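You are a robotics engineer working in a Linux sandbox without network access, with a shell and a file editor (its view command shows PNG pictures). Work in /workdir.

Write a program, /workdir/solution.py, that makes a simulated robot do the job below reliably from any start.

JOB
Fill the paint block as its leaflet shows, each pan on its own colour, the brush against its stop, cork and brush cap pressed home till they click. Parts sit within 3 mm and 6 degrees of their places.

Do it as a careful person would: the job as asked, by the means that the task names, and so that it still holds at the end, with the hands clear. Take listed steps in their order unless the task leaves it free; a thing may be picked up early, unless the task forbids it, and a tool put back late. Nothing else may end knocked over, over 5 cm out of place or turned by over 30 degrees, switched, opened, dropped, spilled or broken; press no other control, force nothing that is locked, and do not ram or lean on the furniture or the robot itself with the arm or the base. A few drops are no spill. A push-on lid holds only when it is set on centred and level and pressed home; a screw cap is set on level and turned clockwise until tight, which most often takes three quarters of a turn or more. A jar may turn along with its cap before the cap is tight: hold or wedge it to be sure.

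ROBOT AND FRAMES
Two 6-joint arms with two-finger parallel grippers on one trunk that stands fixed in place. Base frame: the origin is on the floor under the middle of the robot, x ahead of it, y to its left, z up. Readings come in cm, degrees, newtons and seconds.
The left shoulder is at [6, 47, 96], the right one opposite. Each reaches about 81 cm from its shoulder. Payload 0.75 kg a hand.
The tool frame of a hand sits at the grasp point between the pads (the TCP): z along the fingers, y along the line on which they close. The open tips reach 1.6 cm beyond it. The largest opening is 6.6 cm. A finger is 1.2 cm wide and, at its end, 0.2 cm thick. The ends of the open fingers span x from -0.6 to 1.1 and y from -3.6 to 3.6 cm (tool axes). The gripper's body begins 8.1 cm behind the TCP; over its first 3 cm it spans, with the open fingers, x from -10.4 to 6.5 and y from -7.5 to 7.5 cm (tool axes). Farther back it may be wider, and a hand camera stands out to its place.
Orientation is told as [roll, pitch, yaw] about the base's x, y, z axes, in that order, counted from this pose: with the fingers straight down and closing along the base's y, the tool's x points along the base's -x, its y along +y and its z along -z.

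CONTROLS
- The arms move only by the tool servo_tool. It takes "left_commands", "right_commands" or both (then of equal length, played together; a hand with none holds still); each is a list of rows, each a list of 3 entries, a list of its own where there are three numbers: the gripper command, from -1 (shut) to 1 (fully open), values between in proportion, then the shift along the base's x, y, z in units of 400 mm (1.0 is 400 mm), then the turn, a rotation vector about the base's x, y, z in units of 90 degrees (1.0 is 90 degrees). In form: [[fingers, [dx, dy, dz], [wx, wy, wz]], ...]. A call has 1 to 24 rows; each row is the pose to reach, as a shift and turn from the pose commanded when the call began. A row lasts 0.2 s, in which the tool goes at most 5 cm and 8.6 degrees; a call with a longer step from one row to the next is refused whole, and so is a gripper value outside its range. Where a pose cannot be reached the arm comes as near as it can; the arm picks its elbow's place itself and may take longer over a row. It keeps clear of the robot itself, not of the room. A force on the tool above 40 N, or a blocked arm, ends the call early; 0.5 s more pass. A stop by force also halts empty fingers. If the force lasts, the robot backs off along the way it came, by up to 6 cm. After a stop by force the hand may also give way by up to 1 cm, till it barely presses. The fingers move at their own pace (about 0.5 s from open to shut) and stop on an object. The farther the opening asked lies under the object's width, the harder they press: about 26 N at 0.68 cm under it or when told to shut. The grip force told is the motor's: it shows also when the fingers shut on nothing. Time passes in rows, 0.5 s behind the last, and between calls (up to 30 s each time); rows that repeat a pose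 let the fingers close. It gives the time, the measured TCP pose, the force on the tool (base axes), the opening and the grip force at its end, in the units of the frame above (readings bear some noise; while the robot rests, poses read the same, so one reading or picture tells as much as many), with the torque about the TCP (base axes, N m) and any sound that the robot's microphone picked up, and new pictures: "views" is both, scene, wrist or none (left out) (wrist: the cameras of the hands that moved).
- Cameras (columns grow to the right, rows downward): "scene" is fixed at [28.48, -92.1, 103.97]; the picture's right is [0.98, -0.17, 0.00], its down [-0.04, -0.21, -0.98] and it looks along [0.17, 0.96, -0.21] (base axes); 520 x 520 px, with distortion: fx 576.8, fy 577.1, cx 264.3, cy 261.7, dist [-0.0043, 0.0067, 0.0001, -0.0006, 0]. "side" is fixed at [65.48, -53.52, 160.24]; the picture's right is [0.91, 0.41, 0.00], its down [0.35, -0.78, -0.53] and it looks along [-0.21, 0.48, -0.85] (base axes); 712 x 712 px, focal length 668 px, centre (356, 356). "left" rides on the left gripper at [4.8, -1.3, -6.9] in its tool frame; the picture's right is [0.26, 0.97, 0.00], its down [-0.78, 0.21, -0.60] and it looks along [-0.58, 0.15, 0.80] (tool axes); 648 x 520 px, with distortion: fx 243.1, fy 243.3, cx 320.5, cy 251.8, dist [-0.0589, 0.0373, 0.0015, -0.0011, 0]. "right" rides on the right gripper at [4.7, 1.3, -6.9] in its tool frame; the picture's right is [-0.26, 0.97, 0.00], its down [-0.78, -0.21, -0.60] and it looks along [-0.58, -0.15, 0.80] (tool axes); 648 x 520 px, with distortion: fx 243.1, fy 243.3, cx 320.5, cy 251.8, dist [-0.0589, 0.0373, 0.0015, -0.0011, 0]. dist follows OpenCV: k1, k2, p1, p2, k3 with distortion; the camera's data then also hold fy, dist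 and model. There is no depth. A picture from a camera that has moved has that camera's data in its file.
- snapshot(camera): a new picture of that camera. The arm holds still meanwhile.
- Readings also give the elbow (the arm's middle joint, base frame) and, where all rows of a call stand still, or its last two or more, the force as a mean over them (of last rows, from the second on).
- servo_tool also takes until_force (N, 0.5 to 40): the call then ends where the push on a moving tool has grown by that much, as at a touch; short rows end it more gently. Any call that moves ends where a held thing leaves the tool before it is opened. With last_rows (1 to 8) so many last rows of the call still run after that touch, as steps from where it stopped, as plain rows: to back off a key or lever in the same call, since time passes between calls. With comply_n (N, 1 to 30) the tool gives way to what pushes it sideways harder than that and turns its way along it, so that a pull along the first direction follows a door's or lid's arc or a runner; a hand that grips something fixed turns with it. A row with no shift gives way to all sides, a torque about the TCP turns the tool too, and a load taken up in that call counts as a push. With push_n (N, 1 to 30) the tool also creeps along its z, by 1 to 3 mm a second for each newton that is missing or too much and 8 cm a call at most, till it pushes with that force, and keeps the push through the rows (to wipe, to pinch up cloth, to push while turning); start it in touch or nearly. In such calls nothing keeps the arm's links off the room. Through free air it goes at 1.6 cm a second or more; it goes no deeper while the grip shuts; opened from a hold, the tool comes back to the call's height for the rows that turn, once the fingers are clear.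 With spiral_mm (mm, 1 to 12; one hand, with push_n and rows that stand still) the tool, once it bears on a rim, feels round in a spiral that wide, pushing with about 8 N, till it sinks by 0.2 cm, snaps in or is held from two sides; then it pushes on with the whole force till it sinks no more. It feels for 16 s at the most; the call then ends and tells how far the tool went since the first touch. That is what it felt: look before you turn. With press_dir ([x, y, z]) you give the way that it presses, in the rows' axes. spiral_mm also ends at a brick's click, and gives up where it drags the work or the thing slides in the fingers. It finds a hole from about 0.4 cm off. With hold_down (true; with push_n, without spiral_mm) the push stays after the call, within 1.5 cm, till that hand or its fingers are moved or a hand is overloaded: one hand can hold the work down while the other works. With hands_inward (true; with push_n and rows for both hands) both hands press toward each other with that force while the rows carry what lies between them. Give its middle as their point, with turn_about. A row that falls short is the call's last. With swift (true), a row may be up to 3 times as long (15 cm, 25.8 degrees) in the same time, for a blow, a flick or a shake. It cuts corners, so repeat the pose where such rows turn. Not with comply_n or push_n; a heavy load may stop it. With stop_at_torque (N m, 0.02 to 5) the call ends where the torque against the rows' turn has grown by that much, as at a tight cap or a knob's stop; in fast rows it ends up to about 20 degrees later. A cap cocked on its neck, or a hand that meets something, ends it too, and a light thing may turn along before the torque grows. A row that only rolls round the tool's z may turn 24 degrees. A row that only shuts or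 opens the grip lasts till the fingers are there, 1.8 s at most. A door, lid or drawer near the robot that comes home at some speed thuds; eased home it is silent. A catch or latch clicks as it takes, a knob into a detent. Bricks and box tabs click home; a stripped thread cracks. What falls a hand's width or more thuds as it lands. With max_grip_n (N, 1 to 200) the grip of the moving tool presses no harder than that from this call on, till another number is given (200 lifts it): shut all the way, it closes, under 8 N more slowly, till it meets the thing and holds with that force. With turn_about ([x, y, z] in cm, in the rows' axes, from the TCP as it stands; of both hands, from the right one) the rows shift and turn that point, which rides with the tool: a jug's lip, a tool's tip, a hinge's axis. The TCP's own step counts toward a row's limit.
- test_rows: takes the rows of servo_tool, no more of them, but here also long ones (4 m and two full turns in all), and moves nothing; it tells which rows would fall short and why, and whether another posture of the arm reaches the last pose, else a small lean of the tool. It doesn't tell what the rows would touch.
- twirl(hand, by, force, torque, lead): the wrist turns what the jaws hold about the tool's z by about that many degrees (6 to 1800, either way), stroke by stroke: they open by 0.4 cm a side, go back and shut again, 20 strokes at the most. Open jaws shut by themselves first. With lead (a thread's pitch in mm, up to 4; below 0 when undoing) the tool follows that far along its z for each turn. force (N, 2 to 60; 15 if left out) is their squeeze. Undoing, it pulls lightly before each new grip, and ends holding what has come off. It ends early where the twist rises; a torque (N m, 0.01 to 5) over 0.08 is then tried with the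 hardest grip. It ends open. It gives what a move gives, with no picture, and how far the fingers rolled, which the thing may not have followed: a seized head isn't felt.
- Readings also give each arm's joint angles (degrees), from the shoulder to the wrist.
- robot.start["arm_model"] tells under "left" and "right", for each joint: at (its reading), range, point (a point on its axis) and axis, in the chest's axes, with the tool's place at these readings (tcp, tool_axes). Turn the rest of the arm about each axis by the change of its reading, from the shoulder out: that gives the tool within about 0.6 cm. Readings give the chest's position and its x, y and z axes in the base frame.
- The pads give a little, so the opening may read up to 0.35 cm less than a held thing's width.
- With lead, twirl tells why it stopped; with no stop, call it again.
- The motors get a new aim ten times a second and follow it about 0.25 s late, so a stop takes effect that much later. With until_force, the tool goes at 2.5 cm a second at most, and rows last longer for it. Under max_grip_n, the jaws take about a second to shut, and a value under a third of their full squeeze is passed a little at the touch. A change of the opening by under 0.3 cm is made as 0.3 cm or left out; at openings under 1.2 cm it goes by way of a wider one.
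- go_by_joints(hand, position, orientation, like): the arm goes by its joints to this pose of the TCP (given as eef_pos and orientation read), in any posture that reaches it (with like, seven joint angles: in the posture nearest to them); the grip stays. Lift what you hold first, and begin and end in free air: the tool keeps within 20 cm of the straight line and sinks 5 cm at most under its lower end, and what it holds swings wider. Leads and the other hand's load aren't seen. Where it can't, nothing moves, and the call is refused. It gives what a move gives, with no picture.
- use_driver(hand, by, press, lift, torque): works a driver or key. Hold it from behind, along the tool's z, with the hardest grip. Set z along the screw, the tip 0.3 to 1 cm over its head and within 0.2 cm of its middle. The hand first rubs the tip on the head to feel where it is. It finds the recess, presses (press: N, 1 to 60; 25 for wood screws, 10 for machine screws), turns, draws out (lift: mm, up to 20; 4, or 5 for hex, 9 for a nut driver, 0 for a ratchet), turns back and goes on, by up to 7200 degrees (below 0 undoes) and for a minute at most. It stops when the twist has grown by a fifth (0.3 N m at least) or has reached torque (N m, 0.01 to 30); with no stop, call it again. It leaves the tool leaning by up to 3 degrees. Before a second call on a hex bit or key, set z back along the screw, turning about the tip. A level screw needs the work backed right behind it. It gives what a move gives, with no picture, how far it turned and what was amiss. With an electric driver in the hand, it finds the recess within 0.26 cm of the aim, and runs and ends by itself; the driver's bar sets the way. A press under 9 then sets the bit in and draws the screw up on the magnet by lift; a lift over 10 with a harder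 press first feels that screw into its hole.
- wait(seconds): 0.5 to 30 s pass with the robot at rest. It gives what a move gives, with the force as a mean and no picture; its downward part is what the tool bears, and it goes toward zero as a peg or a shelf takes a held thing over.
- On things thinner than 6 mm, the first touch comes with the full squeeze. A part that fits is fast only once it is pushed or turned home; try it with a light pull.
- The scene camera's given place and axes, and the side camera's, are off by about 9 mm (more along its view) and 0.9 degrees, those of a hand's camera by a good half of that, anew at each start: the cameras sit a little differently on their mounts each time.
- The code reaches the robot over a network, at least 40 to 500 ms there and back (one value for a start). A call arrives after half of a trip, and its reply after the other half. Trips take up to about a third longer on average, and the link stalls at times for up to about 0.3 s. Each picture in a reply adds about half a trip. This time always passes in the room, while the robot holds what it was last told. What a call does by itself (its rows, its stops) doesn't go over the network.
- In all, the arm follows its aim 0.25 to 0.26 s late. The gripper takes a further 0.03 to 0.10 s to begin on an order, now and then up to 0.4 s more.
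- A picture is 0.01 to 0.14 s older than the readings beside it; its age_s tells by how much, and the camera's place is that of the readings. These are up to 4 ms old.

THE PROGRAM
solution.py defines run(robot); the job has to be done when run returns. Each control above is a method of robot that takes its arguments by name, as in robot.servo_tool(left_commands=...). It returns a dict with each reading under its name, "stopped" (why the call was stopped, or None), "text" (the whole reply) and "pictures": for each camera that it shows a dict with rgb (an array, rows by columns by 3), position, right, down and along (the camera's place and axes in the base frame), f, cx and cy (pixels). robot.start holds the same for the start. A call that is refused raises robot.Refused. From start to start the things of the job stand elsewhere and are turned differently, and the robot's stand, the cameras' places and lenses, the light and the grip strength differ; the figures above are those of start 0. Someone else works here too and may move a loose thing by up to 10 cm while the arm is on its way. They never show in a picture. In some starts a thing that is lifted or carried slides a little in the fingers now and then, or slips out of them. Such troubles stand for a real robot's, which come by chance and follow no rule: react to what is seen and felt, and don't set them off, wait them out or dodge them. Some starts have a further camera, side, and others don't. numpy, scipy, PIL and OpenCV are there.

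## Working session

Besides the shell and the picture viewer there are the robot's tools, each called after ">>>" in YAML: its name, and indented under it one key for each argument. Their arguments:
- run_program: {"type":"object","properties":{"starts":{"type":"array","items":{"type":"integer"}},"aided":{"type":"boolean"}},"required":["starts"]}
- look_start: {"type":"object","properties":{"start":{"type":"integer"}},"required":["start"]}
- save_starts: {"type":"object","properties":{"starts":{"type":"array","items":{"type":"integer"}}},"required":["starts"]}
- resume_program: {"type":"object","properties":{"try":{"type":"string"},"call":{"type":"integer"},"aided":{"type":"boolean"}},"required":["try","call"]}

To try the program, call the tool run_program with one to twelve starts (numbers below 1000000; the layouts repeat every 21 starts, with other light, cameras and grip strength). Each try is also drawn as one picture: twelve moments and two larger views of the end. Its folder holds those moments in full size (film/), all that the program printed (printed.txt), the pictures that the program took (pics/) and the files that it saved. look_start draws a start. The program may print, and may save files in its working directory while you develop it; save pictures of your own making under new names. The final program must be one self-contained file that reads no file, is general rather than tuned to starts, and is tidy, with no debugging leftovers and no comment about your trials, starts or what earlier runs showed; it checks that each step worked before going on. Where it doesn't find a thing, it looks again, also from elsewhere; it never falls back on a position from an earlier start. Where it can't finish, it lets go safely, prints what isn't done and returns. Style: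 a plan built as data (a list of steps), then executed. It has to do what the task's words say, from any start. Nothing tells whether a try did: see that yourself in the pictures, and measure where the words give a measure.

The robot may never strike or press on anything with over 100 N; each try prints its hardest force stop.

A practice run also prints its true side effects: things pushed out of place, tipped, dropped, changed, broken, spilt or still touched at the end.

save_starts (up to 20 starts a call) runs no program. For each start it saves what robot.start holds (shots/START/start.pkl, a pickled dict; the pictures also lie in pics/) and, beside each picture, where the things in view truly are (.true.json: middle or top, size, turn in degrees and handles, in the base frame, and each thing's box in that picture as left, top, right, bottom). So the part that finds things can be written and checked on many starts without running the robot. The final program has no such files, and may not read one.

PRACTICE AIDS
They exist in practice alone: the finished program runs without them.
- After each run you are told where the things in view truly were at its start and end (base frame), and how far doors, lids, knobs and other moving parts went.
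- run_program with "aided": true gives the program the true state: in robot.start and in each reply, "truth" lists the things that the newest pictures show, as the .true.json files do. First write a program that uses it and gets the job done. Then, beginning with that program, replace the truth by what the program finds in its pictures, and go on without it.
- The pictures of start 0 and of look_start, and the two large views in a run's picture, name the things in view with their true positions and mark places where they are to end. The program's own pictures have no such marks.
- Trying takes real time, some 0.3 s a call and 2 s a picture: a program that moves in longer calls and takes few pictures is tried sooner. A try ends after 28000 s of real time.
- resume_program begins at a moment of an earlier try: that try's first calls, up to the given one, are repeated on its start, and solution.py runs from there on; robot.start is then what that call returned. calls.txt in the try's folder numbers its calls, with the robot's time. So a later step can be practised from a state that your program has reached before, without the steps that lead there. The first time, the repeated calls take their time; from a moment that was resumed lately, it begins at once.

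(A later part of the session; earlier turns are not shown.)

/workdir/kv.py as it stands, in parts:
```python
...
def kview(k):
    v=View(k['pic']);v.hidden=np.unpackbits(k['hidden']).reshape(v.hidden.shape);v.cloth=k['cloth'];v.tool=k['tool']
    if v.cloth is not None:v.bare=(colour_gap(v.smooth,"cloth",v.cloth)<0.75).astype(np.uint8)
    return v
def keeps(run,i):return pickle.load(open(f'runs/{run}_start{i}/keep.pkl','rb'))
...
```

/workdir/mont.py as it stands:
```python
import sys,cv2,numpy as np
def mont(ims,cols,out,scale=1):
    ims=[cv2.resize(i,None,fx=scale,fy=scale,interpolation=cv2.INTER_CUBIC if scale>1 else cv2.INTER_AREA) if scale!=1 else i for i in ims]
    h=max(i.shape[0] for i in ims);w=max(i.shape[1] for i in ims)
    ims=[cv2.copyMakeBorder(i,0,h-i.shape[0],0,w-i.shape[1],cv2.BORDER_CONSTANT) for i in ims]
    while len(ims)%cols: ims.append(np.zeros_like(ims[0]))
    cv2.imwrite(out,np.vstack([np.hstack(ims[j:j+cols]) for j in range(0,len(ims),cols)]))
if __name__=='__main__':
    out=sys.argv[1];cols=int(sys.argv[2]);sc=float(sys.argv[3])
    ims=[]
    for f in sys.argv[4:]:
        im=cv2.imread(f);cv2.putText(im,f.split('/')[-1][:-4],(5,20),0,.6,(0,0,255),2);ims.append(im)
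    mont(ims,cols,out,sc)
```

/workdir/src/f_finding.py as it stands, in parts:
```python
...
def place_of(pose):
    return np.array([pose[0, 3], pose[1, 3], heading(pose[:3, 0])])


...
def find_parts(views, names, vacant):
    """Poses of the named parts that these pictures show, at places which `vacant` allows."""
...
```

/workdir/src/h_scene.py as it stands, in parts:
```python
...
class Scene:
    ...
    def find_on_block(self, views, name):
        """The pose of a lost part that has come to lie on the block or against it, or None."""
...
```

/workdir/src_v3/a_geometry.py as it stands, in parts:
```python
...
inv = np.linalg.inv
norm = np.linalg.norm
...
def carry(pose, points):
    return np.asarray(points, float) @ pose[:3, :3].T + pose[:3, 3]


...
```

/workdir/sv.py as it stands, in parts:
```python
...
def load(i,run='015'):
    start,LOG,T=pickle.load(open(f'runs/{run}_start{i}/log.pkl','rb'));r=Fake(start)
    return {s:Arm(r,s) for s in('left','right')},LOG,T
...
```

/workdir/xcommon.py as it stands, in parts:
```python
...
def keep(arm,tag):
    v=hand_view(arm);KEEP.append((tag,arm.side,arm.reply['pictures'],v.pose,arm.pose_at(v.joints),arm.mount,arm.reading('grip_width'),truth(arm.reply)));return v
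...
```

```bash
cd /workdir; cat src/d_arm.py; cat x_capdrop.py; cat dev_log.py
```

```text
# ---------------------------------------------------------------- the arms

JOINTS = [0, 1, 3, 4, 5, 6]
FINGERS_DOWN = np.diag([-1.0, 1.0, -1.0])

# How far each joint sags for each cm that the upper arm, the forearm and the hand stand out.
SAG = np.radians([[0, 0, 0], [0.88, 0.63, 0.16], [0, 0.43, 0.22], [0, 0, 0], [0, 0, 0.27], [0, 0, 0]]) / 30
PLAY = np.radians([0.1, 0.17, 0.35, 0.14, 0.17, 0.14])  # half of each joint's friction band, with no load
PLAY_PER_SAG = np.array([0, 0.54, 0, 0, 0, 0])
STIFFNESS = 100 * np.array([43, 265, 227, 10.4, 37.1, 10.4])    # of each joint, N cm per radian
SPAN = 60.6                                             # from the shoulder to the wrist, stretched out
WRIST, TIP = np.array([0.0, 0.0, -20.0]), np.array([0.25, 0.0, 1.6])    # in the tool's frame
OPEN = 6.6


class Trouble(Exception):
    """A step did not come out as meant."""


def tool_at(tip, bearing, pitch):
    """The tool with its fingertips at a point, leaning by `pitch` so that they point along `bearing`."""
    rotation = turn(UP * bearing) @ turn(-LEFT * pitch) @ FINGERS_DOWN
    return frame(rotation, tip - rotation @ TIP)


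class Chain:
    """An arm's kinematics as its motors read them."""

    def __init__(self, start, side):
        model = start["arm_model"][side]
        chest = frame(np.array(start["chest axes"]).T, start["chest position"])
        self.home = np.radians(model["at"])[JOINTS]
        self.range = np.radians(model["range"])[JOINTS]
        self.points = carry(chest, model["point"])[JOINTS]
        self.axes = unit(np.array(model["axis"])[JOINTS] @ chest[:3, :3].T)
        self.tool = chest @ frame(upright(np.array(model["tool_axes"]).T), model["tcp"])
        self.shoulder = self.points[1]

    def links(self, joints):
        links = [np.eye(4)]
        for axis, point, angle in zip(self.axes, self.points, joints - self.home):
            rotation = turn(axis * angle)
            links.append(links[-1] @ frame(rotation, point - rotation @ point))
        return np.array(links)

    def pose(self, joints):
        return self.links(joints)[-1] @ self.tool

    def motion(self, joints):
        """The tool's pose, and the step that it makes for each joint's turn."""
        links = self.links(joints)
        tool = links[-1] @ self.tool
        axes = np.einsum("nij,nj->ni", links[:-1, :3, :3], self.axes)
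        points = np.einsum("nij,nj->ni", links[:-1, :3, :3], self.points) + links[:-1, :3, 3]
        return tool, np.hstack([np.cross(axes, tool[:3, 3] - points), axes]).T

    def lead(self, joints, ways=0):
        """How far the aim lies from the joints when they have come to rest from turning these ways (1, -1 or 0)."""
        links = self.links(joints)
        bends = [carry(links[k], self.points[k]) for k in (1, 2, 4)] + [carry(links[-1], self.tool[:3, 3])]
        sag = SAG @ np.diff(bends, axis=0) @ np.cross(links[1][:3, :3] @ self.axes[1], UP)
        return ways * (PLAY + PLAY_PER_SAG * abs(sag)) - sag

    def solve(self, pose, joints):
        """The joint angles near `joints` that give this pose, or None."""
        for _ in range(40):
            tool, jacobian = self.motion(joints)
            step = np.linalg.lstsq(jacobian, gap(tool, pose), rcond=None)[0]
            joints = joints + step * min(1.0, 0.3 / max(abs(step).max(), 1e-9))
            if abs(step).max() < 1e-4:
                return joints
        return None

    def posture(self, pose):
        """The elbow-up joint angles for a pose, or None."""
        bearing = heading(carry(pose, WRIST) - self.shoulder)
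        roll = wrap(bearing + np.pi / 2 - heading(pose[:3, 1]))
        mirror = np.sign(self.axes[0, 2])
        joints = self.solve(pose, np.array([mirror * bearing, 0.8, 1.0, 0.0, 1.1, mirror * roll]))
        return None if joints is None else wrap(joints)

    def allows(self, joints, with_room):
        """Whether the joints are within their ranges and the wrist is bent, with room to move on if asked for."""
        margin = np.radians([5, 0.5, 5, 8, 5, 8] if with_room else [2, 0.5, 2, 2, 2, 2])
        return (joints is not None and joints[4] > (0.25 if with_room else 0.12)
                and ((self.range[:, 0] + margin < joints) & (joints < self.range[:, 1] - margin)).all())


class Arm:
    """One arm. Its poses are true ones: readings corrected by what its camera has shown."""

    def __init__(self, robot, side):
        self.robot, self.side = robot, side
        self.chain = Chain(robot.start, side)
        self.errors = np.zeros(18)                      # of the joints, at the tool, at the shoulder
        self.joints = self.chain.home
        self.aim = self.joints + 0.75 * self.chain.lead(self.joints)
        self.drift = np.zeros(6)                        # of the aim, beyond what weight and friction explain
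        self.width = OPEN
        self.reply = robot.start
        self.mount = self.drawn_mount = inv(self.chain.tool) @ View(robot.start["pictures"][side]).pose
        self.cloth = CLOTH                              # as its camera last showed it
        self.part, self.held = None, None               # what it holds, and that part's pose in the tool's frame
        self.hold = None                                # the tool's pose in that part's frame when it was taken
        self.parked = self.clicked = False

    def reading(self, name):
        return self.reply[f"{self.side}_{name}"]

    def footing(self, errors):
        shoulder = frame(origin=self.chain.shoulder)
        return nudged(shoulder, errors[12:]) @ inv(shoulder)

    def pose_at(self, joints, errors=None):
        errors = self.errors if errors is None else errors
        return self.footing(errors) @ self.chain.pose(joints + errors[:6]) @ nudged(np.eye(4), errors[6:12])

    @property
    def pose(self):
        return self.pose_at(self.joints)

    def bearing(self, point):
        return heading(point - self.chain.shoulder)

    def spare(self, poses):
        """How much farther the wrist could go with ease; under the shoulder's height, its joint ends sooner."""
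        wrist = inv(nudged(np.eye(4), self.errors[6:12])) @ np.r_[WRIST, 1]
        line = (poses @ wrist)[..., :3] - self.chain.shoulder - self.errors[12:15]
        return SPAN * np.cos(np.maximum(0.23, 0.2 - np.arcsin(unit(line)[..., 2]))) - norm(line, axis=-1)

    def lean_for(self, points):
        """About how many degrees the tool has to lean outward to reach the table at these points."""
        leans, shoulder = np.arange(0, 61, 5), self.chain.shoulder
        tools = np.array([tool_at((shoulder[0] + 66, shoulder[1], TABLE + 1.5), 0, lean) for lean in np.radians(leans)])
        return np.interp(norm(points[..., :2] - shoulder[:2], axis=-1), 66 + self.spare(tools), leans, right=90)

    def within_reach(self, pose):
        """The pose, drawn toward the shoulder as far as need be."""
        return shifted(pose, along(self.bearing(carry(pose, WRIST))) * min(0.0, self.spare(pose) + 0.5))

    def joints_for(self, pose, near=None):
        """Readings at which the tool truly has this pose, or None."""
        if self.spare(pose) < -1.3:
            return None
        bare = inv(self.footing(self.errors)) @ pose @ inv(nudged(np.eye(4), self.errors[6:12]))
        joints = self.chain.posture(bare) if near is None else self.chain.solve(bare, near + self.errors[:6])
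        return joints - self.errors[:6] if self.chain.allows(joints, near is None) else None

    def through(self, poses, joints=None):
        """Joint angles that lead through the poses, one after the other."""
        path = [self.joints if joints is None else joints]
        for pose in poses:
            path.append(self.joints_for(pose, path[-1]))
            if path[-1] is None:
                raise Trouble(f"the {self.side} arm can't reach there")
        return path[1:]

    def line(self, goal, step, joints=None):
        """Joint angles along a straight line to the goal."""
        start = self.pose if joints is None else self.pose_at(joints)
        whole = gap(start, goal)
        count = int(np.ceil(max(norm(whole[:3]) / step, norm(whole[3:]) / (0.04 * step), 1)))
        return self.through([nudged(start, whole * k / count) for k in range(1, count + 1)], joints)

    def aims_for(self, path):
        """Aims that lead each joint by its friction, so that the arm itself keeps to the path."""
        aims, joints, lead = [self.aim], self.joints, self.aim - self.joints
        for goal in path:
            moves = abs(goal - joints) > np.radians(0.05)
            lead = np.where(moves, self.chain.lead(goal, np.sign(goal - joints)) + self.drift, lead)
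            joints = np.where(moves, goal, joints)
            last, step = aims[-1], joints + lead - aims[-1]
            way = gap(self.chain.pose(last), self.chain.pose(last + step))
            count = int(np.ceil(max(norm(way[:3]) / 4.6, norm(way[3:]) / 0.135, 1e-3)))
            aims += [last + step * k / count for k in range(1, count + 1)]
        return aims[1:]

    def commands(self, aims):
        origin = self.chain.pose(self.aim)
        steps = [gap(origin, self.chain.pose(aim)) for aim in aims]
        return {f"{self.side}_commands": [[float(self.width / OPEN * 2 - 1), (step[:3] / 40).tolist(),
                                           (step[3:] / (np.pi / 2)).tolist()] for step in steps]}

    def follow(self, path, rest=1, look=False, free=True):
        """Runs along joint angles, through `free` air or not, and takes a picture at the end if asked to."""
        before, aims = ([self.joints] + path)[max(len(path) - 3, 0)], self.aims_for(path)
        aims += aims[-1:] * rest
        self.parked = False
        while aims:
            batch, aims = aims[:24], aims[24:]
            reply = self.robot.servo_tool(**self.commands(batch), views="wrist" if look and not aims else "none")
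            self.note(reply, batch[-1])
            if reply["stopped"]:
                raise Trouble(f"the {self.side} arm stopped: {reply['stopped']}")
        if free:
            meant = path[-1] - before
            surplus = self.aim - self.joints - self.chain.lead(self.joints, np.sign(meant))
            self.drift += np.clip(abs(meant) / np.radians(4), 0.0, 0.12) * (surplus - self.drift)

    def note(self, reply, aim):
        self.reply = reply
        self.clicked |= any(sound in reply["text"] for sound in ("snap", "click"))
        rotation = Rotation.from_euler("xyz", self.reading("orientation"), degrees=True).as_matrix()
        rough = np.radians(self.reading("joint angles"))[JOINTS]
        fine = self.chain.solve(frame(rotation @ FINGERS_DOWN, self.reading("eef_pos")), rough)
        self.joints = rough if fine is None else fine
        if reply["stopped"] or "out of reach" in reply["text"]:
            force = np.array(self.reading("contact_force")) * (not reply["stopped"])
            aim = self.aim_to_press(-force, self.joints) - 0.25 * self.chain.lead(self.joints)
        self.aim = aim

    def move(self, goal, step, **options):
        self.follow(self.line(goal, step), **options)

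    def reach(self, goal, step, tolerance, tries):
        """Moves to a pose, and tries again while the fingertips end too far off."""
        for _ in range(tries):
            self.move(goal, step)
            if norm(carry(self.pose, TIP) - carry(goal, TIP)) < tolerance:
                return

    def descend(self, goal, pause):
        """Comes down on a pose, with a pause at a height over it to set the aim right."""
        self.reach(shifted(goal, UP * pause), 0.6, 0.4, 2)
        self.reach(goal, 0.35, 0.35, 2)

    def lift(self, height, **options):
        pose = self.pose
        first = self.line(self.within_reach(shifted(pose, UP * min(height, 1.0))), 0.5)
        self.follow(first + self.line(self.within_reach(shifted(pose, UP * height)), 1.5, first[-1]), **options)

    def grip(self, width, **options):
        """Sets the fingers and tells the opening that they come to."""
        self.width = min(width, OPEN)
        self.follow([self.joints], rest=3, free=False, **options)
        return self.reading("grip_width")

    def aim_to_press(self, force, joints):
        """The aim that lies past these joint angles by as much as a force at the fingertips bends the arm."""
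        tool, jacobian = self.chain.motion(joints)
        bend = np.r_[force, np.cross(tool[:3, :3] @ TIP, force)] @ jacobian / STIFFNESS
        return joints + self.chain.lead(joints) + self.drift + bend


def press(forces, anchors=()):
    """Lets each arm press with about its force (N, base axes), from its anchor (joint angles) or from where it is."""
    goals = {arm: arm.aim_to_press(force, dict(anchors).get(arm, arm.joints)) for arm, force in forces.items()}
    commands = {}
    for arm, goal in goals.items():
        commands.update(arm.commands([arm.aim + (goal - arm.aim) * min(1, k / 6) for k in range(1, 9)]))
    reply = next(iter(forces)).robot.servo_tool(**commands, views="none")
    for arm, goal in goals.items():
        arm.note(reply, goal)
# stress test: the cap is let go over and beside the filled block
PLAN[:]=[p for p in PLAN if not p[0].startswith(('seat the','cork')) or p[0].split()[2] in('dish','black','blue','brown')]
_done=set();_r=[]
def _truth(arm,name='brass brush cap'):
    t=arm.reply.get('truth') or []
    t=t if isinstance(t,list) else t.get('things',t)
    return [x for x in t if isinstance(x,dict) and x.get('name')==name] if isinstance(t,list) else t
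def _drop(job,k):
    if k in _done:return
    if not _r:_r.append(np.random.default_rng(int(abs(job.left.robot.start['left_eef_pos'][0]*1000))+DROP_SEED))
    r=_r[0];arm=job.fetch('cap');x,y,yaw=r.uniform(3,12),r.uniform(-6.5,1),r.uniform(-.45,.45)
    job.travel(arm,job.block@flat(x,y,3.3,yaw)@inv(arm.held));_done.add(k)
    log('DROPPED cap',k,round(x,1),round(y,1),round(np.degrees(yaw)));print('drop',k)
    arm.grip(2.0);arm.grip(0);raise Trouble('let go')
_i=[p[0] for p in PLAN].index('lead the cap over the bristles')
PLAN[_i:_i]=[(f'drop {k}',_drop,k) for k in range(5)]
DROP_SEED=1
def _tell(r,s,*a):
    arm=a[0].arm if hasattr(a[0],'arm') else a[0][-1].arm
    if _done and 'cap' in s.loose:
        P=s.loose['cap'];log('   CAP',P[:3,3],'yaw',round(np.degrees(heading(P[:3,0]))),'pitch',round(np.degrees(-np.arcsin(P[2,0]))),'in block',carry(inv(s.block),P[:3,3]),'TRUE',_truth(arm))
    elif _done:log('   CAP lost TRUE',_truth(arm))
_wrap(Scene,'recognise',_tell);_wrap(Hands,'sight',_tell)
_wrap(Hands,'free_rod',lambda r,s,n:log('   free_rod',r))
_k0=_keep
def _keep(tag,view,**kw):
    if tag=='seated' and sys._getframe(3).f_code.co_name!='sight':return
    _k0(tag,view,truth=_truth(view.arm),block=attempt.job.block,**kw)
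# development wrapper: logs and saves data
import pickle,time,sys
np.set_printoptions(precision=2,suppress=True,linewidth=200)
def dg(x): return np.r_[x[:3],np.degrees(x[3:])]
LOGF=open('dev.txt','w');KEEP=[];NC=[0]
def log(*a): print(f'[{NC[0]}]',*a,file=LOGF,flush=True)
def _wrap(owner,name,after):
    f=getattr(owner,name) if not isinstance(owner,dict) else owner[name]
    def g(*a,**k):
        r=f(*a,**k);after(r,*a,**k);return r
    if isinstance(owner,dict):owner[name]=g
    else:setattr(owner,name,g)
G=globals()
def _note(r,arm,reply,aim):
    if getattr(_note,'last',None) is not reply:NC[0]+=1
    _note.last=reply
    ls=[l for l in reply['text'].split('\n') if not l.startswith(('t:','left_','right_','chest','right joints','left joints','truth')) and l.strip()]
    ls=[l for l in ls if not l.startswith('stops so far')]
    if ls or reply['stopped']:log('   note',ls,reply['stopped'])
_wrap(Arm,'note',_note)
def _keep(tag,view,**kw):
    KEEP.append(dict(tag=tag,n=NC[0],pic=dict(rgb=view.rgb.astype(np.uint8),f=view.focal[0],fy=view.focal[1],cx=view.centre[0],cy=view.centre[1],dist=view.dist,right=view.pose[:3,0],down=view.pose[:3,1],along=view.pose[:3,2],position=view.pose[:3,3]),hidden=np.packbits(view.hidden),cloth=getattr(view,'cloth',None),tool=view.tool,**kw))
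_wrap(G,'fit_seated',lambda r,v,n,p:(log('   seated?',n,f'{r.share:.2f} {r.merit:.2f}',dg(gap(p,r.world))),_keep('seated',v,name=n,pose=p,fit=r.world)))
_wrap(G,'fit_block',lambda r,v,b,*a,**k:log('   block',v.arm.side,f'{r.share:.2f}/{r.loose_share:.2f}',r.sought,dg(gap(b,v.pose@r.pose))) if a else None)
def _mouth(r,view,pose):
    face=colour_at(view,carry(pose,0.25*ring(8)[:,[2,0,1]]-2.1*AHEAD));side=colour_at(view,carry(pose,strip(-1.5,1.5)))
    log('   mouth',r,face,side,pose[:3,3],np.degrees(heading(pose[:3,0])));_keep('mouth',view,pose=pose,result=r)
_wrap(G,'shows_mouth',_mouth)
_fp=fit_part
def fit_part(view,name,pose,*a,**k):
    r=_fp(view,name,pose,*a,**k);c=sys._getframe(1).f_code.co_name
    if c in('feel','face_bristles','cap_on_bristles'):
        d=gap(pose,r.world);log('  ',c,name,f'{r.share:.2f}',dg(np.r_[pose[:3,:3].T@d[:3],pose[:3,:3].T@d[3:]]))
        if r.share<.7 or name in RODS:_keep(c,view,name=name,pose=pose,fit=r.world)
    return r
_fl=fit_lying
def fit_lying(view,name,pose,sweep):
    r=_fl(view,name,pose,sweep)
    if sys._getframe(1).f_code.co_name=='sight':
        log('   sight',name,f'{r.share:.2f} {r.merit:.2f}',r.world[:3,3],dg(gap(pose,r.world)))
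        if r.merit<.45:_keep('sight',view,name=name,pose=pose,fit=r.world)
    return r
_pk=Hands.pick
def _pick(s,arm,name,pose,hold,*a):
    log('pick',name,arm.side,'at',pose[:3,3],'lean',round(np.degrees(tilt(hold@frame(FINGERS_DOWN)))),'swerve',round(np.degrees(wrap(heading(pose[:3,0])-arm.bearing(pose[:3,3])))))
    r=_pk(s,arm,name,pose,hold,*a);a and log("   tight hold",carry(hold,TIP),"span",span(name,hold));log('   picked',r,arm.reading('grip_width'),dg(gap(inv(hold),arm.held)) if r else '');return r
Hands.pick=_pick
_wrap(Hands,'put_down',lambda r,s,arm,spot:log('   put down'))
_wrap(Scene,'lose',lambda r,s,n:log('   LOST',n))
_wrap(Scene,'recognise',lambda r,s,v:(log('   recognise; still lost',list(s.lost)),[_keep('search',x,lost=list(s.lost)) for x in v]))
_wrap(Scene,'find_block',lambda r,s,a:log('   FOUND BLOCK',s.survey.place))
_wrap(Dragging,'best_route',lambda r,s:log('route',(r[0]*[1,1,57.3]).round(1).tolist(),r[1]))
_wrap(Dragging,'best_stroke',lambda r,s,g:log('stroke',r[0].side,r[1][:3,3],'lean',round(np.degrees(tilt(r[1]@frame(FINGERS_DOWN)))),r[2].round(1),r[3]*[1,1,57.3]))
_gd=Job.guide
def _guide(s,arm,seat,moves,*a,**k):
    out=[]
    for m in moves:
        _gd(s,arm,seat,[m],*a,**k);out.append(f"{(inv(seat)@arm.pose@arm.held)[:3,3]} F{np.round(arm.reading('contact_force')).astype(int)}")
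    log('   guide swerve',round(np.degrees(wrap(heading(seat[:3,0])-arm.bearing(seat[:3,3])))),' | '.join(out))
Job.guide=_guide
_wrap(G,'press',lambda r,f,*a:log('   press',[(a.side,v.round(0),carry(a.pose,TIP),a.reading('contact_force')) for a,v in f.items()]))
_wrap(Survey,'update',lambda r,s,v,f,*a:log('   update refused',s.place*[1,1,57.3]) if not r else None)
_wrap(Job,'face_bristles',lambda r,s,arm,home:log('   faced tip',r,'mouth',carry(inv(home)@arm.pose@arm.held,CAP_MOUTH)))
_wrap(Job,'cap_on_bristles',lambda r,s,arm:log('   cap on bristles: way',r[1]))
_wrap(Job,'inspect',lambda r,s,arm,n:log('   inspect',n,dg(gap(np.eye(4),r))))
MOVES=[]
_fo=Arm.follow
def _follow(arm,path,*a,**k):
    rec=dict(n=NC[0],side=arm.side,by=[sys._getframe(i).f_code.co_name for i in(1,2,3)],q0=arm.joints,aim0=arm.aim,sag=arm.drift.copy(),path=np.array(path),part=arm.part)
    _fo(arm,path,*a,**k);rec.update(q=arm.joints,aim=arm.aim,F=arm.reading('contact_force'),t=arm.reply['t']);MOVES.append(rec)
Arm.follow=_follow
_at=attempt
def attempt(title,action,*a):
    log('==',title,'t',round(time.process_time()))
    def act(*a):
        if a:attempt.job=a[0]
        try:action(*a)
        except Exception as e:
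            import traceback;log('TROUBLE',e,[f.name for f in traceback.extract_tb(e.__traceback__)]);isinstance(e,Trouble) or (log(traceback.format_exc()),print('BUG',repr(e)));raise
    r=_at(title,act,*a)
    if title=='look over the table' and r:
        j=a[0];log('block',j.survey.place*[1,1,57.3],'front',j.bench.front,{n:p[:2,3].round(1).tolist() for n,p in j.loose.items()},list(j.lost))
        pickle.dump((j.survey.place,j.loose,j.bench.__dict__,[x.errors for x in j.arms],j.left.robot.start),open('state.pkl','wb'))
    return r
_run=run
def run(robot):
    try:_run(robot)
    finally:
        j=attempt.job;log('end block',j.survey.place*[1,1,57.3] if j.survey else None);pickle.dump(KEEP,open('keep.pkl','wb'));pickle.dump(MOVES,open('moves.pkl','wb'))
_fr=fit_resting
def fit_resting(views,name,point):
    r=_fr(views,name,point)
    if r[0]>.35 or sys._getframe(1).f_code.co_name=='fallen':log('   resting',sys._getframe(2).f_code.co_name,len(views),name,f'{r[0]:.2f}',middle(name,r[1]),'tilt',round(np.degrees(tilt(r[1]))),'top',round(np.degrees(heading(r[1][:3,2]))))
    if sys._getframe(2).f_code.co_name=='find_fallen' and len(views)==2 and hasattr(views[0],'block'):[_keep('resting',v,name=name,rest=r[1],merit=r[0]) for v in views]
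    return r
_tu=Hands.turn_up
def _turn_up(s,name,pose):
    log('turn_up',name);_tu(s,name,pose);log('   turned',name,middle(name,s.lost[name]),'tilt',round(np.degrees(tilt(s.lost[name]))),'top',round(np.degrees(heading(s.lost[name][:3,2]))))
Hands.turn_up=_turn_up
```

```bash
cd /workdir; cat u3.py; echo ------; cat u5.py; echo ------; cat u6.py; echo -----; cat dl.sh; echo -----; cat kv.py; echo ----; cat smap.py; echo ----; cat u2.py; ls runs | tail -40 | tr '\n' ' '
```

```text
from smap import *
j=load('031',52);print(j.loose['pink'][:3,3])
j.pick=lambda *a:print('pick',a[0].side,a[1],np.degrees(tilt(a[3]@frame(FINGERS_DOWN))))
j.set_aside('pink',j.block)
for i,ns in((50,(272,275)),(51,(244,)),(56,(209,))):
    K=keeps('031',i) if 'keeps' in globals() else pickle.load(open(f'runs/031_start{i}/keep.pkl','rb'))
    from kv import kview
    j=load('031',i);name='brush' if i==56 else 'cap';j.loose={};j.seated=set(PARTS)-{'cap',name}
    for n in ns:
        vs=[kview(k) for k in K if k['n']==n and k['tag']=='search'];j.lost={name:None}
        t=time.time();P=j.find_on_block(vs,name);print(i,n,None if P is None else (P[:3,3],np.degrees(heading(P[:3,0])),np.degrees(np.arcsin(P[2,0]))),time.time()-t)
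    if P is not None:
        j.loose[name]=P;j.lost={};j.pick=lambda *a:print('pick',a[0].side,a[1],carry(a[3],TIP),span(a[1],a[3]),np.degrees(tilt(a[2]@a[3]@frame(FINGERS_DOWN))),a[4:])
        try:j.free_rod(name)
        except Trouble as e:
            print(e);j.free_rod(name)
    for k in K:
        if i==50 and k['tag']=='sight' and 272<k['n']<290:
            v=kview(k);f=j.fit_on_block(v,'cap',k['pose']);print('  sight',k['n'],k['pose'][:3,3],f.world[:3,3],round(f.share,2),round(f.merit,2))
------
from smap import *
from kv import kview,keeps,crop
K=keeps('031',50);j=load('031',50);j.loose={};j.seated=set(PARTS)-{'cap'};ims=[]
for n in(272,275):
  for v in [kview(k) for k in K if k['n']==n and k['tag']=='search']:
    it=[]
    for h in PERCHES['cap']:
        for p in spot_part(v,'cap',TABLE+h):
            f=j.fit_on_block(v,'cap',p)
            if norm(p[:2,3]-(42.6,-9.2))<3:
                print(n,h,p[:3,3],round(np.degrees(heading(p[:3,0]))),'->',f.world[:3,3],round(np.degrees(heading(f.world[:3,0]))),round(np.degrees(np.arcsin(f.world[2,0]))),round(f.share,2),round(f.merit,2),round(f.shown,2))
                Q=inv(v.pose)@f.world;it.append((Q,part_outline('cap',inv(Q)[:3,3]),(0,0,255) if h<1 else (0,255,0)))
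    ims.append(crop(v,flat(42.6,-9.2,74.65),45,400,it))
mont(ims,4,'a.png')
------
from kv import *
ims=[]
for i,n in((3,149),(4,164),(8,153)):
    k=[k for k in keeps('032',i) if k['n']==n and k['tag']=='search'][0]
    v=kview(k);ims.append(crop(v,k['block']@flat(4,-4.8,.6),60,500))
mont(ims,3,'a.png')
-----
grep -E "DROPPED|CAP|tight|TROUBLE|pick|LOST|put down" runs/$1_start$2/dev.txt | sed -n "/DROPPED cap $3/,/DROPPED cap $4/p" | sed "s/'name': 'brass brush cap', //; s/'size': .1.3, 1.3, 4.2., //; s/, 'foot_top.*//; s/'centre': //; s/\['act', '_drop', //" | cut -c1-190
-----
from lib import *
def kview(k):
    v=View(k['pic']);v.hidden=np.unpackbits(k['hidden']).reshape(v.hidden.shape);v.cloth=k['cloth'];v.tool=k['tool']
    if v.cloth is not None:v.bare=(colour_gap(v.smooth,"cloth",v.cloth)<0.75).astype(np.uint8)
    return v
def keeps(run,i):return pickle.load(open(f'runs/{run}_start{i}/keep.pkl','rb'))
def crop(v,P,r,size=300,items=()):
    c=v.pixels(P[:3,3]);im=overlay(v,items,size/(2*r),(c[0]-r,c[1]-r,c[0]+r,c[1]+r));return im
----
from sv import *
import sys
def load(run,i):
    place,loose,bd,err,start=pickle.load(open(f'runs/{run}_start{i}/state.pkl','rb'))
    j=Job(Fake(start));j.survey=Survey(j.arms,place);j.loose=dict(loose);j.bench=Bench.__new__(Bench);j.bench.__dict__.update(bd)
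    for a,e in zip(j.arms,err):a.errors=e
    return j
def draw(j,f='a.png'):
    r=j.relief();im=np.dstack([np.clip(r*60,0,255)]*3).astype(np.uint8);im[j.bench.clutter&(j.bench.leaflet==0)]=(0,0,200);im[(r==0)&j.bench.cloth]=(120,60,0)
    cv2.imwrite(f,cv2.resize(im[::-1,::-1],None,fx=2,fy=2,interpolation=0))
if __name__=='__main__':draw(load(sys.argv[1],int(sys.argv[2])))
----
from smap import *
j=load('031',51);j.loose={};j.seated=set(PARTS)-{'cap'}
rng=np.random.default_rng(0);relief=j.relief();B=j.block;print(j.survey.place)
body=body_points('cap',-0.1)
def ok(P):
    pts=carry(P,body);return (pts[:,2]-TABLE-relief[cells(pts)]).min()>0 and pts[:,0].min()>35.5
def sample_pose(on):
    while 1:
        p=carry(B,(rng.uniform(-4,13),rng.uniform(-11,4),0))
        if j.on_block(p)!=on:continue
        P=flat(*p[:2],TABLE+.65+1.6*on,rng.uniform(0,6.28))
        if ok(P):
            if rng.random()<.5:
                s=rng.choice([-1,1])
                for k in range(30):
                    Q=P@flat(0,.1*s,0)
                    if not ok(Q) or j.on_block(Q[:3,3])!=on:break
                    P=Q
            return P
def holds(kind):
    if kind=='std':return np.array([tool_at((1.45,0,-.38),0,np.radians(l)) for l in range(-15,50,5)])
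    if kind=='across':return np.array([tool_at((x,0,-.33),b,np.radians(l)) for x in np.arange(-1.8,1.9,.3) for b in(0,np.pi) for l in(-15,0,15,30)])
    return np.array([tool_at((0,y,-.2),b,np.radians(l)) for y in(-.5,0,.5) for b in(np.pi/2,-np.pi/2) for l in(-15,0,15,30)])
er=-grown(-relief,.25)
for on in(True,False):
    R=[]
    for n in range(60):
        P=sample_pose(on);r=[]
        for kind,op,rel in(('std',2.9,relief),('across',2.9,relief),('across',2.2,relief),('across',2.2,er),('ends',5.8,relief),('ends',5.1,relief),('ends',5.1,er)):
            T=P@holds(kind);r.append(any(cheapest(a,T,np.zeros(len(T)),rel,op,-.8)[1] is not None for a in j.arms))
        R.append(r)
    R=np.array(R);print('on' if on else 'beside',R.mean(0).round(2),'2.9|5.8',(R[:,1]|R[:,4]).mean(),'2.2|5.1',(R[:,2]|R[:,5]).mean(),'eroded',(R[:,3]|R[:,6]).mean())
029_start110 029_start111 029_start112 029_start113 029_start114 029_start115 029_start116 029_start117 030_start118 030_start119 030_start120 030_start121 030_start122 030_start123 030_start124 030_start125 030_start126 030_start127 030_start128 030_start129 031_start48 031_start49 031_start50 031_start51 031_start52 031_start53 031_start54 031_start55 031_start56 031_start57 032_start0 032_start1 032_start2 032_start3 032_start4 032_start5 032_start6 032_start7 032_start8 032_start9 
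```

```bash
cd /workdir; cat lib.py | head -30; cat sv.py | head -30; cat build.py; python - <<'E'
import pickle
K=pickle.load(open('runs/032_start6/keep.pkl','rb'))
from collections import Counter
print(Counter(k['tag'] for k in K))
k=[k for k in K if k['tag']=='search'][0];print({a:b for a,b in k.items() if a not in('pic','hidden')})
E
du -sh runs; df -h /workdir | tail -1
```

```text
import glob,pickle,json,time,sys
for _f in sorted(glob.glob('/workdir/src/*.py')):
    exec(compile(open(_f).read(),_f,'exec'))
from mont import mont
np.set_printoptions(precision=2,suppress=True,linewidth=200)
def dg(x): return np.r_[x[:3],np.degrees(x[3:])]
def truth_of(i): return {t['name']:t for f in glob.glob(f'/workdir/shots/{i}/pics/*.true.json') for t in json.load(open(f))['things']}
def overlay(view,items,scale=1,crop=None):
    im=np.clip(view.rgb,0,255).astype(np.uint8)[:,:,::-1]
    x0,y0,x1,y1=crop or (0,0,im.shape[1],im.shape[0])
    x0=max(0,int(x0));y0=max(0,int(y0))
    im=cv2.resize(im[y0:int(y1),x0:int(x1)],None,fx=scale,fy=scale,interpolation=cv2.INTER_CUBIC)
    for pose,table,col in items:
        px=view.project(carry(pose,table[:,:3]))
        for u in px[view.clear(px)]: cv2.circle(im,tuple(np.round((u-[x0,y0]+.5)*scale-.5).astype(int)),1,col,-1)
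    return im
from lib import *
class Fake:
    def __init__(s,start):s.start=start
def load(i,run='015'):
    start,LOG,T=pickle.load(open(f'runs/{run}_start{i}/log.pkl','rb'));r=Fake(start)
    return {s:Arm(r,s) for s in('left','right')},LOG,T
STARTS=[11,14,18,7,8,10,13,26,22,24,36]
if __name__=='__main__':
    A,LOG,T=load(7)
    mont([r['pictures'][s]['rgb'][:,:,::-1].copy() for t,s,r in LOG if t=='survey'],4,'my/g1.png',.6)
def calibrated(i):
    A,LOG,T=load(i);views=[]
    for t,s,r in LOG:
        a=A[s];a.note(r)
        if a.mount is a.drawn_mount:a.mount,_=find_mount(a,View(r['pictures'][s]))
        v=hand_view(a);v.arm=a;v.tag=t;views.append(v)
    v,f=search_block([v for v in views if v.tag=='survey']);S=Survey(list(A.values()),place_of(v.pose@f.pose))
    for v in views:
        v.pose=v.arm.pose_at(v.joints)@v.arm.mount
        f=fit_block(v,S.block,slack=2.)
        if f.share<.85:
            p=spot_block(v);p[2]=S.place[2]
            if norm(p-S.place)<8:f=fit_block(v,block_at(p),slack=2.)
        if f.share>.85 and f.count>150:S.update(v.arm,v,f)
    for v in views:v.pose=v.arm.pose_at(v.joints)@v.arm.mount
    return A,S,views,T
NAMES={**{c:c+' paint pan' for c in PAINT},'dish':'white mixing dish','pot':'teal water pot','cork':'cork stopper','brush':'pocket brush','cap':'brass brush cap'}
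def cached(i):
    import os
    f=f'my/cal{i}.pkl'
import sys,glob
parts=[open(f).read().rstrip('\n') for f in sorted(glob.glob('/workdir/src/*.py'))]
if len(sys.argv)>1:
    parts+= [open(f).read() for f in sys.argv[1:]]
open('/workdir/solution.py','w').write('\n\n\n'.join(parts).rstrip('\n')+'\n')
Counter({'search': 95, 'feel': 86, 'mouth': 4, 'sight': 3})
{'tag': 'search', 'n': 124, 'cloth': array([176.21127, 190.54893, 204.27208], dtype=float32), 'tool': array([[-5.80731008e-01, -7.67186286e-01,  2.72354269e-01,
         3.91189625e+01],
       [-6.96356332e-01,  6.41418910e-01,  3.21977923e-01,
        -7.67319071e+00],
       [-4.21710226e-01, -2.67305438e-03, -9.06726734e-01,
         9.43256005e+01],
       [ 0.00000000e+00,  0.00000000e+00,  0.00000000e+00,
         1.00000000e+00]]), 'truth': [{'name': 'brass brush cap', 'centre': [40.6, -4.5, 76.3], 'size': [1.3, 1.3, 4.2], 'yaw': 170.0, 'tilt': 90, 'foot_top_z': [75.5, 77.0]}], 'block': array([[-5.36668158e-02,  9.98558898e-01,  0.00000000e+00,
         4.58282953e+01],
       [-9.98558898e-01, -5.36668158e-02,  0.00000000e+00,
         1.22745931e+00],
       [ 0.00000000e+00,  0.00000000e+00,  1.00000000e+00,
         7.56000000e+01],
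       [ 0.00000000e+00,  0.00000000e+00,  0.00000000e+00,
         1.00000000e+00]]), 'lost': ['cap']}
16G	runs
/dev/vda        252G   18G   64G  22% /
```

```bash
cd /workdir; cat > y1.py <<'E'
# offline: the cap's search on the kept pictures of a capdrop run
from smap import *
from kv import kview,keeps,crop
run=sys.argv[1];tot=[]
for i in map(int,sys.argv[2:]):
    K=keeps(run,i);j=load(run,i)
    groups={}
    for k in K:
        if k['tag']=='search':groups.setdefault(k['n'],[]).append(k)
    last=None
    for n,ks in groups.items():
        tr=[k['truth'][0] for k in ks if k['truth']]
        if tr:last=tr[0]
        j.survey.place=place_of(ks[0]['block']);j.seated={'dish','black','blue','brown','brush'}
        j.loose={};j.lost={'cap':None}
        vs=[kview(k) for k in ks]
        t=time.time();P=j.find_on_block(vs,'cap');F=find_parts(vs,['cap'],lambda n,p:True).get('cap')
        T=np.array(last['centre']) if last else np.zeros(3)
        def s(P):return '   --      ' if P is None else f'{norm(P[:3,3]-T):5.1f} {"BAD" if norm(P[:3,3]-T)>1 else "ok "}  '
        print(i,n,len(vs),'seen' if tr else '    ','true',carry(inv(j.block),T).round(1),last and (last['yaw'],last['tilt']),'block:',s(P),'cloth:',s(F),'' if P is None or norm(P[:3,3]-T)<1 else carry(inv(j.block),P[:3,3]).round(1),flush=True)
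E
(python y1.py 032 0 1 2 3 4 > o1.txt 2>&1 &); python y1.py 032 5 6 7 8 9 > o2.txt 2>&1; sleep 20; cat o1.txt o2.txt
```

```text
0 126 2 seen true [ 8.4 -6.   0.6] (0.0, 90) block:   0.9 ok    cloth:    --       
0 152 2 seen true [ 5.1 -2.5  1.3] (-117.0, 120) block:   0.9 ok    cloth:    --       
0 177 2 seen true [ 45.7  44.  -74.9] (-126.0, 90) block:    --       cloth:    --       
0 181 4 seen true [ 45.7  44.  -74.9] (-126.0, 90) block:    --       cloth:    --       
0 186 4 seen true [ 45.7  44.  -74.9] (-126.0, 90) block: 103.9 BAD   cloth:    --       [-4.5 -6.7  0.6]
0 473 8 seen true [ 45.5  44.  -74.9] (-126.0, 90) block:    --       cloth:    --       
0 476 2 seen true [ 45.5  44.  -74.9] (-126.0, 90) block:    --       cloth:    --       
0 480 4 seen true [ 45.5  44.  -74.9] (-126.0, 90) block:    --       cloth:    --       
0 485 4 seen true [ 45.5  44.  -74.9] (-126.0, 90) block:    --       cloth:    --       
0 489 4 seen true [ 45.5  44.  -74.9] (-126.0, 90) block:    --       cloth:    --       
0 494 4 seen true [ 45.5  44.  -74.9] (-126.0, 90) block:    --       cloth:    --       
0 498 2 seen true [ 45.5  44.  -74.9] (-126.0, 90) block:    --       cloth:    --       
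0 502 4 seen true [ 45.5  44.  -74.9] (-126.0, 90) block:    --       cloth:    --       
0 507 4 seen true [ 45.5  44.  -74.9] (-126.0, 90) block:    --       cloth:    --       
0 511 4 seen true [ 45.5  44.  -74.9] (-126.0, 90) block:    --       cloth:    --       
0 516 4 seen true [ 45.5  44.  -74.9] (-126.0, 90) block:    --       cloth:    --       
0 520 2 seen true [ 45.5  44.  -74.9] (-126.0, 90) block:    --       cloth:    --       
0 524 4 seen true [ 45.5  44.  -74.9] (-126.0, 90) block:    --       cloth:    --       
0 529 4 seen true [ 45.5  44.  -74.9] (-126.0, 90) block:    --       cloth:    --       
0 533 4 seen true [ 45.5  44.  -74.9] (-126.0, 90) block:    --       cloth:  79.7 BAD   
0 538 4 seen true [ 45.5  44.  -74.9] (-126.0, 90) block:    --       cloth:    --       
1 67 1 seen true [17.6  5.9 -1. ] (65.0, 90) block:    --       cloth:    --       
1 69 2 seen true [17.6  5.9 -1. ] (65.0, 90) block:    --       cloth:    --       
1 85 8 seen true [17.6  5.9 -1. ] (65.0, 90) block:    --       cloth:   0.4 ok    
1 87 2 seen true [17.6  5.9 -1. ] (65.0, 90) block:    --       cloth:    --       
2 106 2 seen true [ 5.9 -1.4  1.2] (-56.0, 118) block:   0.2 ok    cloth:    --       
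2 131 2 seen true [10.7 -7.   0.1] (-15.0, 128) block:   0.3 ok    cloth:    --       
2 153 2 seen true [ 6.6 -1.9  1.1] (-24.0, 69) block:    --       cloth:    --       
2 157 4 seen true [ 6.6 -1.9  1.1] (-24.0, 69) block:  10.4 BAD   cloth:    --       [-2.7 -6.6  0.6]
2 171 1 seen true [ 6.4 -1.9  1.1] (-22.0, 69) block:    --       cloth:    --       
2 173 2 seen true [ 6.4 -1.9  1.1] (-22.0, 69) block:    --       cloth:    --       
2 177 4 seen true [ 6.4 -1.9  1.1] (-22.0, 69) block:   0.3 ok    cloth:    --       
2 207 2 seen true [10.8 -4.1  0.1] (-15.0, 127) block:   0.4 ok    cloth:    --       
2 232 2 seen true [ 7.2 -5.1  0.6] (-22.0, 90) block:   0.2 ok    cloth:    --       
2 265 2 seen true [25.8  4.7 -1. ] (-62.0, 90) block:    --       cloth:    --       
3 113 2 seen true [7.5 5.5 0.4] (36.0, 77) block:   0.4 ok    cloth:    --       
3 149 2 seen true [ 3.2 -4.7  0.6] (15.0, 90) block:   0.2 ok    cloth:    --       
3 165 8 seen true [ 3.3 -4.7  0.6] (15.0, 90) block:   0.2 ok    cloth:    --       
4 114 2 seen true [ 5.4 -1.7  1.3] (-130.0, 122) block:   0.2 ok    cloth:  33.0 BAD   
4 139 2 seen true [11.4 -4.  -0.1] (-91.0, 118) block:   0.3 ok    cloth:   1.0 ok    
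4 164 2 seen true [ 5.3 -4.7  0.7] (-25.0, 90) block:   0.3 ok    cloth:    --       
4 180 8 seen true [ 5.3 -4.7  0.7] (-25.0, 90) block:   0.2 ok    cloth:  17.7 BAD   
5 120 2 seen true [31.3 -1.6 -0.9] (-139.0, 90) block:    --       cloth:   0.3 ok    
5 134 2 seen true [ 6.  -2.3  1.7] (172.0, 90) block:   0.5 ok    cloth:    --       
5 160 2 seen true [ 5.5 -1.4  1.2] (3.0, 117) block:   0.4 ok    cloth:    --       
5 183 2 seen true [10.5 -0.1  0.2] (-10.0, 130) block:   0.4 ok    cloth:    --       
5 208 2 seen true [11.  -3.4  0. ] (-8.0, 120) block:   0.5 ok    cloth:    --       
5 232 2 seen true [ 4.  -2.3  1.7] (-13.0, 90) block:   0.5 ok    cloth:    --       
6 124 2 seen true [ 6.  -4.9  0.7] (170.0, 90) block:    --       cloth:    --       
6 128 4 seen true [ 6.  -4.9  0.7] (170.0, 90) block:    --       cloth:  20.4 BAD   
6 133 4 seen true [ 6.  -4.9  0.7] (170.0, 90) block:    --       cloth:    --       
6 137 4 seen true [ 6.  -4.9  0.7] (170.0, 90) block:    --       cloth:    --       
6 142 4 seen true [ 6.  -4.9  0.7] (170.0, 90) block:  10.7 BAD   cloth:  20.3 BAD   [-4.5 -6.8  0.6]
6 159 1 seen true [ 6.  -4.8  0.7] (171.0, 90) block:    --       cloth:    --       
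6 162 2 seen true [ 6.  -4.8  0.7] (171.0, 90) block:    --       cloth:    --       
6 166 4 seen true [ 6.  -4.8  0.7] (171.0, 90) block:    --       cloth:    --       
6 171 4 seen true [ 6.  -4.8  0.7] (171.0, 90) block:   0.2 ok    cloth:    --       
6 197 2 seen true [6.7 0.3 1.7] (163.0, 90) block:   0.3 ok    cloth:    --       
6 222 2 seen true [11.4 -3.9 -0.1] (-175.0, 118) block:   0.3 ok    cloth:   0.8 ok    
6 248 2 seen true [ 4.8 -4.5  0.7] (158.0, 90) block:   0.2 ok    cloth:    --       
6 262 1 seen true [-11.5  -7.2  -1. ] (-118.0, 90) block:    --       cloth:    --       
6 265 2 seen true [-11.5  -7.2  -1. ] (-118.0, 90) block:    --       cloth:    --       
6 269 4 seen true [-11.5  -7.2  -1. ] (-118.0, 90) block:    --       cloth:    --       
6 274 4 seen true [-11.5  -7.2  -1. ] (-118.0, 90) block:    --       cloth:  38.1 BAD   
6 278 4 seen true [-11.5  -7.2  -1. ] (-118.0, 90) block:    --       cloth:    --       
6 283 4 seen true [-11.5  -7.2  -1. ] (-118.0, 90) block:    --       cloth:    --       
6 287 2 seen true [-11.6  -7.2  -1. ] (-118.0, 90) block:    --       cloth:    --       
6 291 4 seen true [-11.6  -7.2  -1. ] (-118.0, 90) block:    --       cloth:    --       
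6 296 4 seen true [-11.6  -7.2  -1. ] (-118.0, 90) block:    --       cloth:  38.1 BAD   
6 300 4 seen true [-11.6  -7.2  -1. ] (-118.0, 90) block:    --       cloth:  38.0 BAD   
6 305 4 seen true [-11.6  -7.2  -1. ] (-118.0, 90) block:    --       cloth:    --       
6 316 8 seen true [-11.6  -7.2  -1. ] (-118.0, 90) block:    --       cloth:  38.1 BAD   
6 319 2 seen true [-11.6  -7.2  -1. ] (-118.0, 90) block:    --       cloth:    --       
6 323 4 seen true [-11.6  -7.2  -1. ] (-118.0, 90) block:    --       cloth:  30.4 BAD   
6 328 4 seen true [-11.6  -7.2  -1. ] (-118.0, 90) block:    --       cloth:  38.1 BAD   
6 332 4 seen true [-11.6  -7.2  -1. ] (-118.0, 90) block:   0.2 ok    cloth:    --       
6 346 1 seen true [-12.4  -7.6  -0.9] (-106.0, 90) block:   0.2 ok    cloth:   0.2 ok    
7 141 2 seen true [ 6.7 -4.8  0.7] (171.0, 90) block:   0.4 ok    cloth:    --       
7 164 2 seen true [ 6.  -1.3  1.2] (-177.0, 118) block:   0.3 ok    cloth:    --       
7 190 2 seen true [ 6.2 -6.1  1.1] (167.0, 104) block:   0.6 ok    cloth:    --       
7 217 2 seen true [6.6 0.1 1.7] (-178.0, 90) block:   0.3 ok    cloth:    --       
7 240 2 seen true [11.1 -3.6  0.2] (139.0, 128) block:   0.4 ok    cloth:   1.4 BAD   
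8 139 2 seen true [32.9 -3.3 -0.9] (-86.0, 90) block:    --       cloth:   0.4 ok    
8 153 2 seen true [ 3.9 -4.8  0.7] (-168.0, 90) block:   0.2 ok    cloth:    --       
8 169 8 seen true [ 3.9 -4.8  0.7] (-168.0, 90) block:   0.2 ok    cloth:  59.8 BAD   
9 116 2 seen true [11.3  0.  -0.1] (-49.0, 119) block:   0.4 ok    cloth:    --       
9 142 2 seen true [ 8.3 -5.8  0.6] (-176.0, 90) block:   0.4 ok    cloth:    --       
9 166 2 seen true [ 4.4 -5.2  0.7] (-172.0, 90) block:   0.3 ok    cloth:    --       
9 194 2 seen true [12.7 -3.9 -0.9] (23.0, 90) block:   0.4 ok    cloth:   0.4 ok    
9 208 2 seen true [8.3 2.1 0.6] (168.0, 90) block:   0.4 ok    cloth:    --       
```

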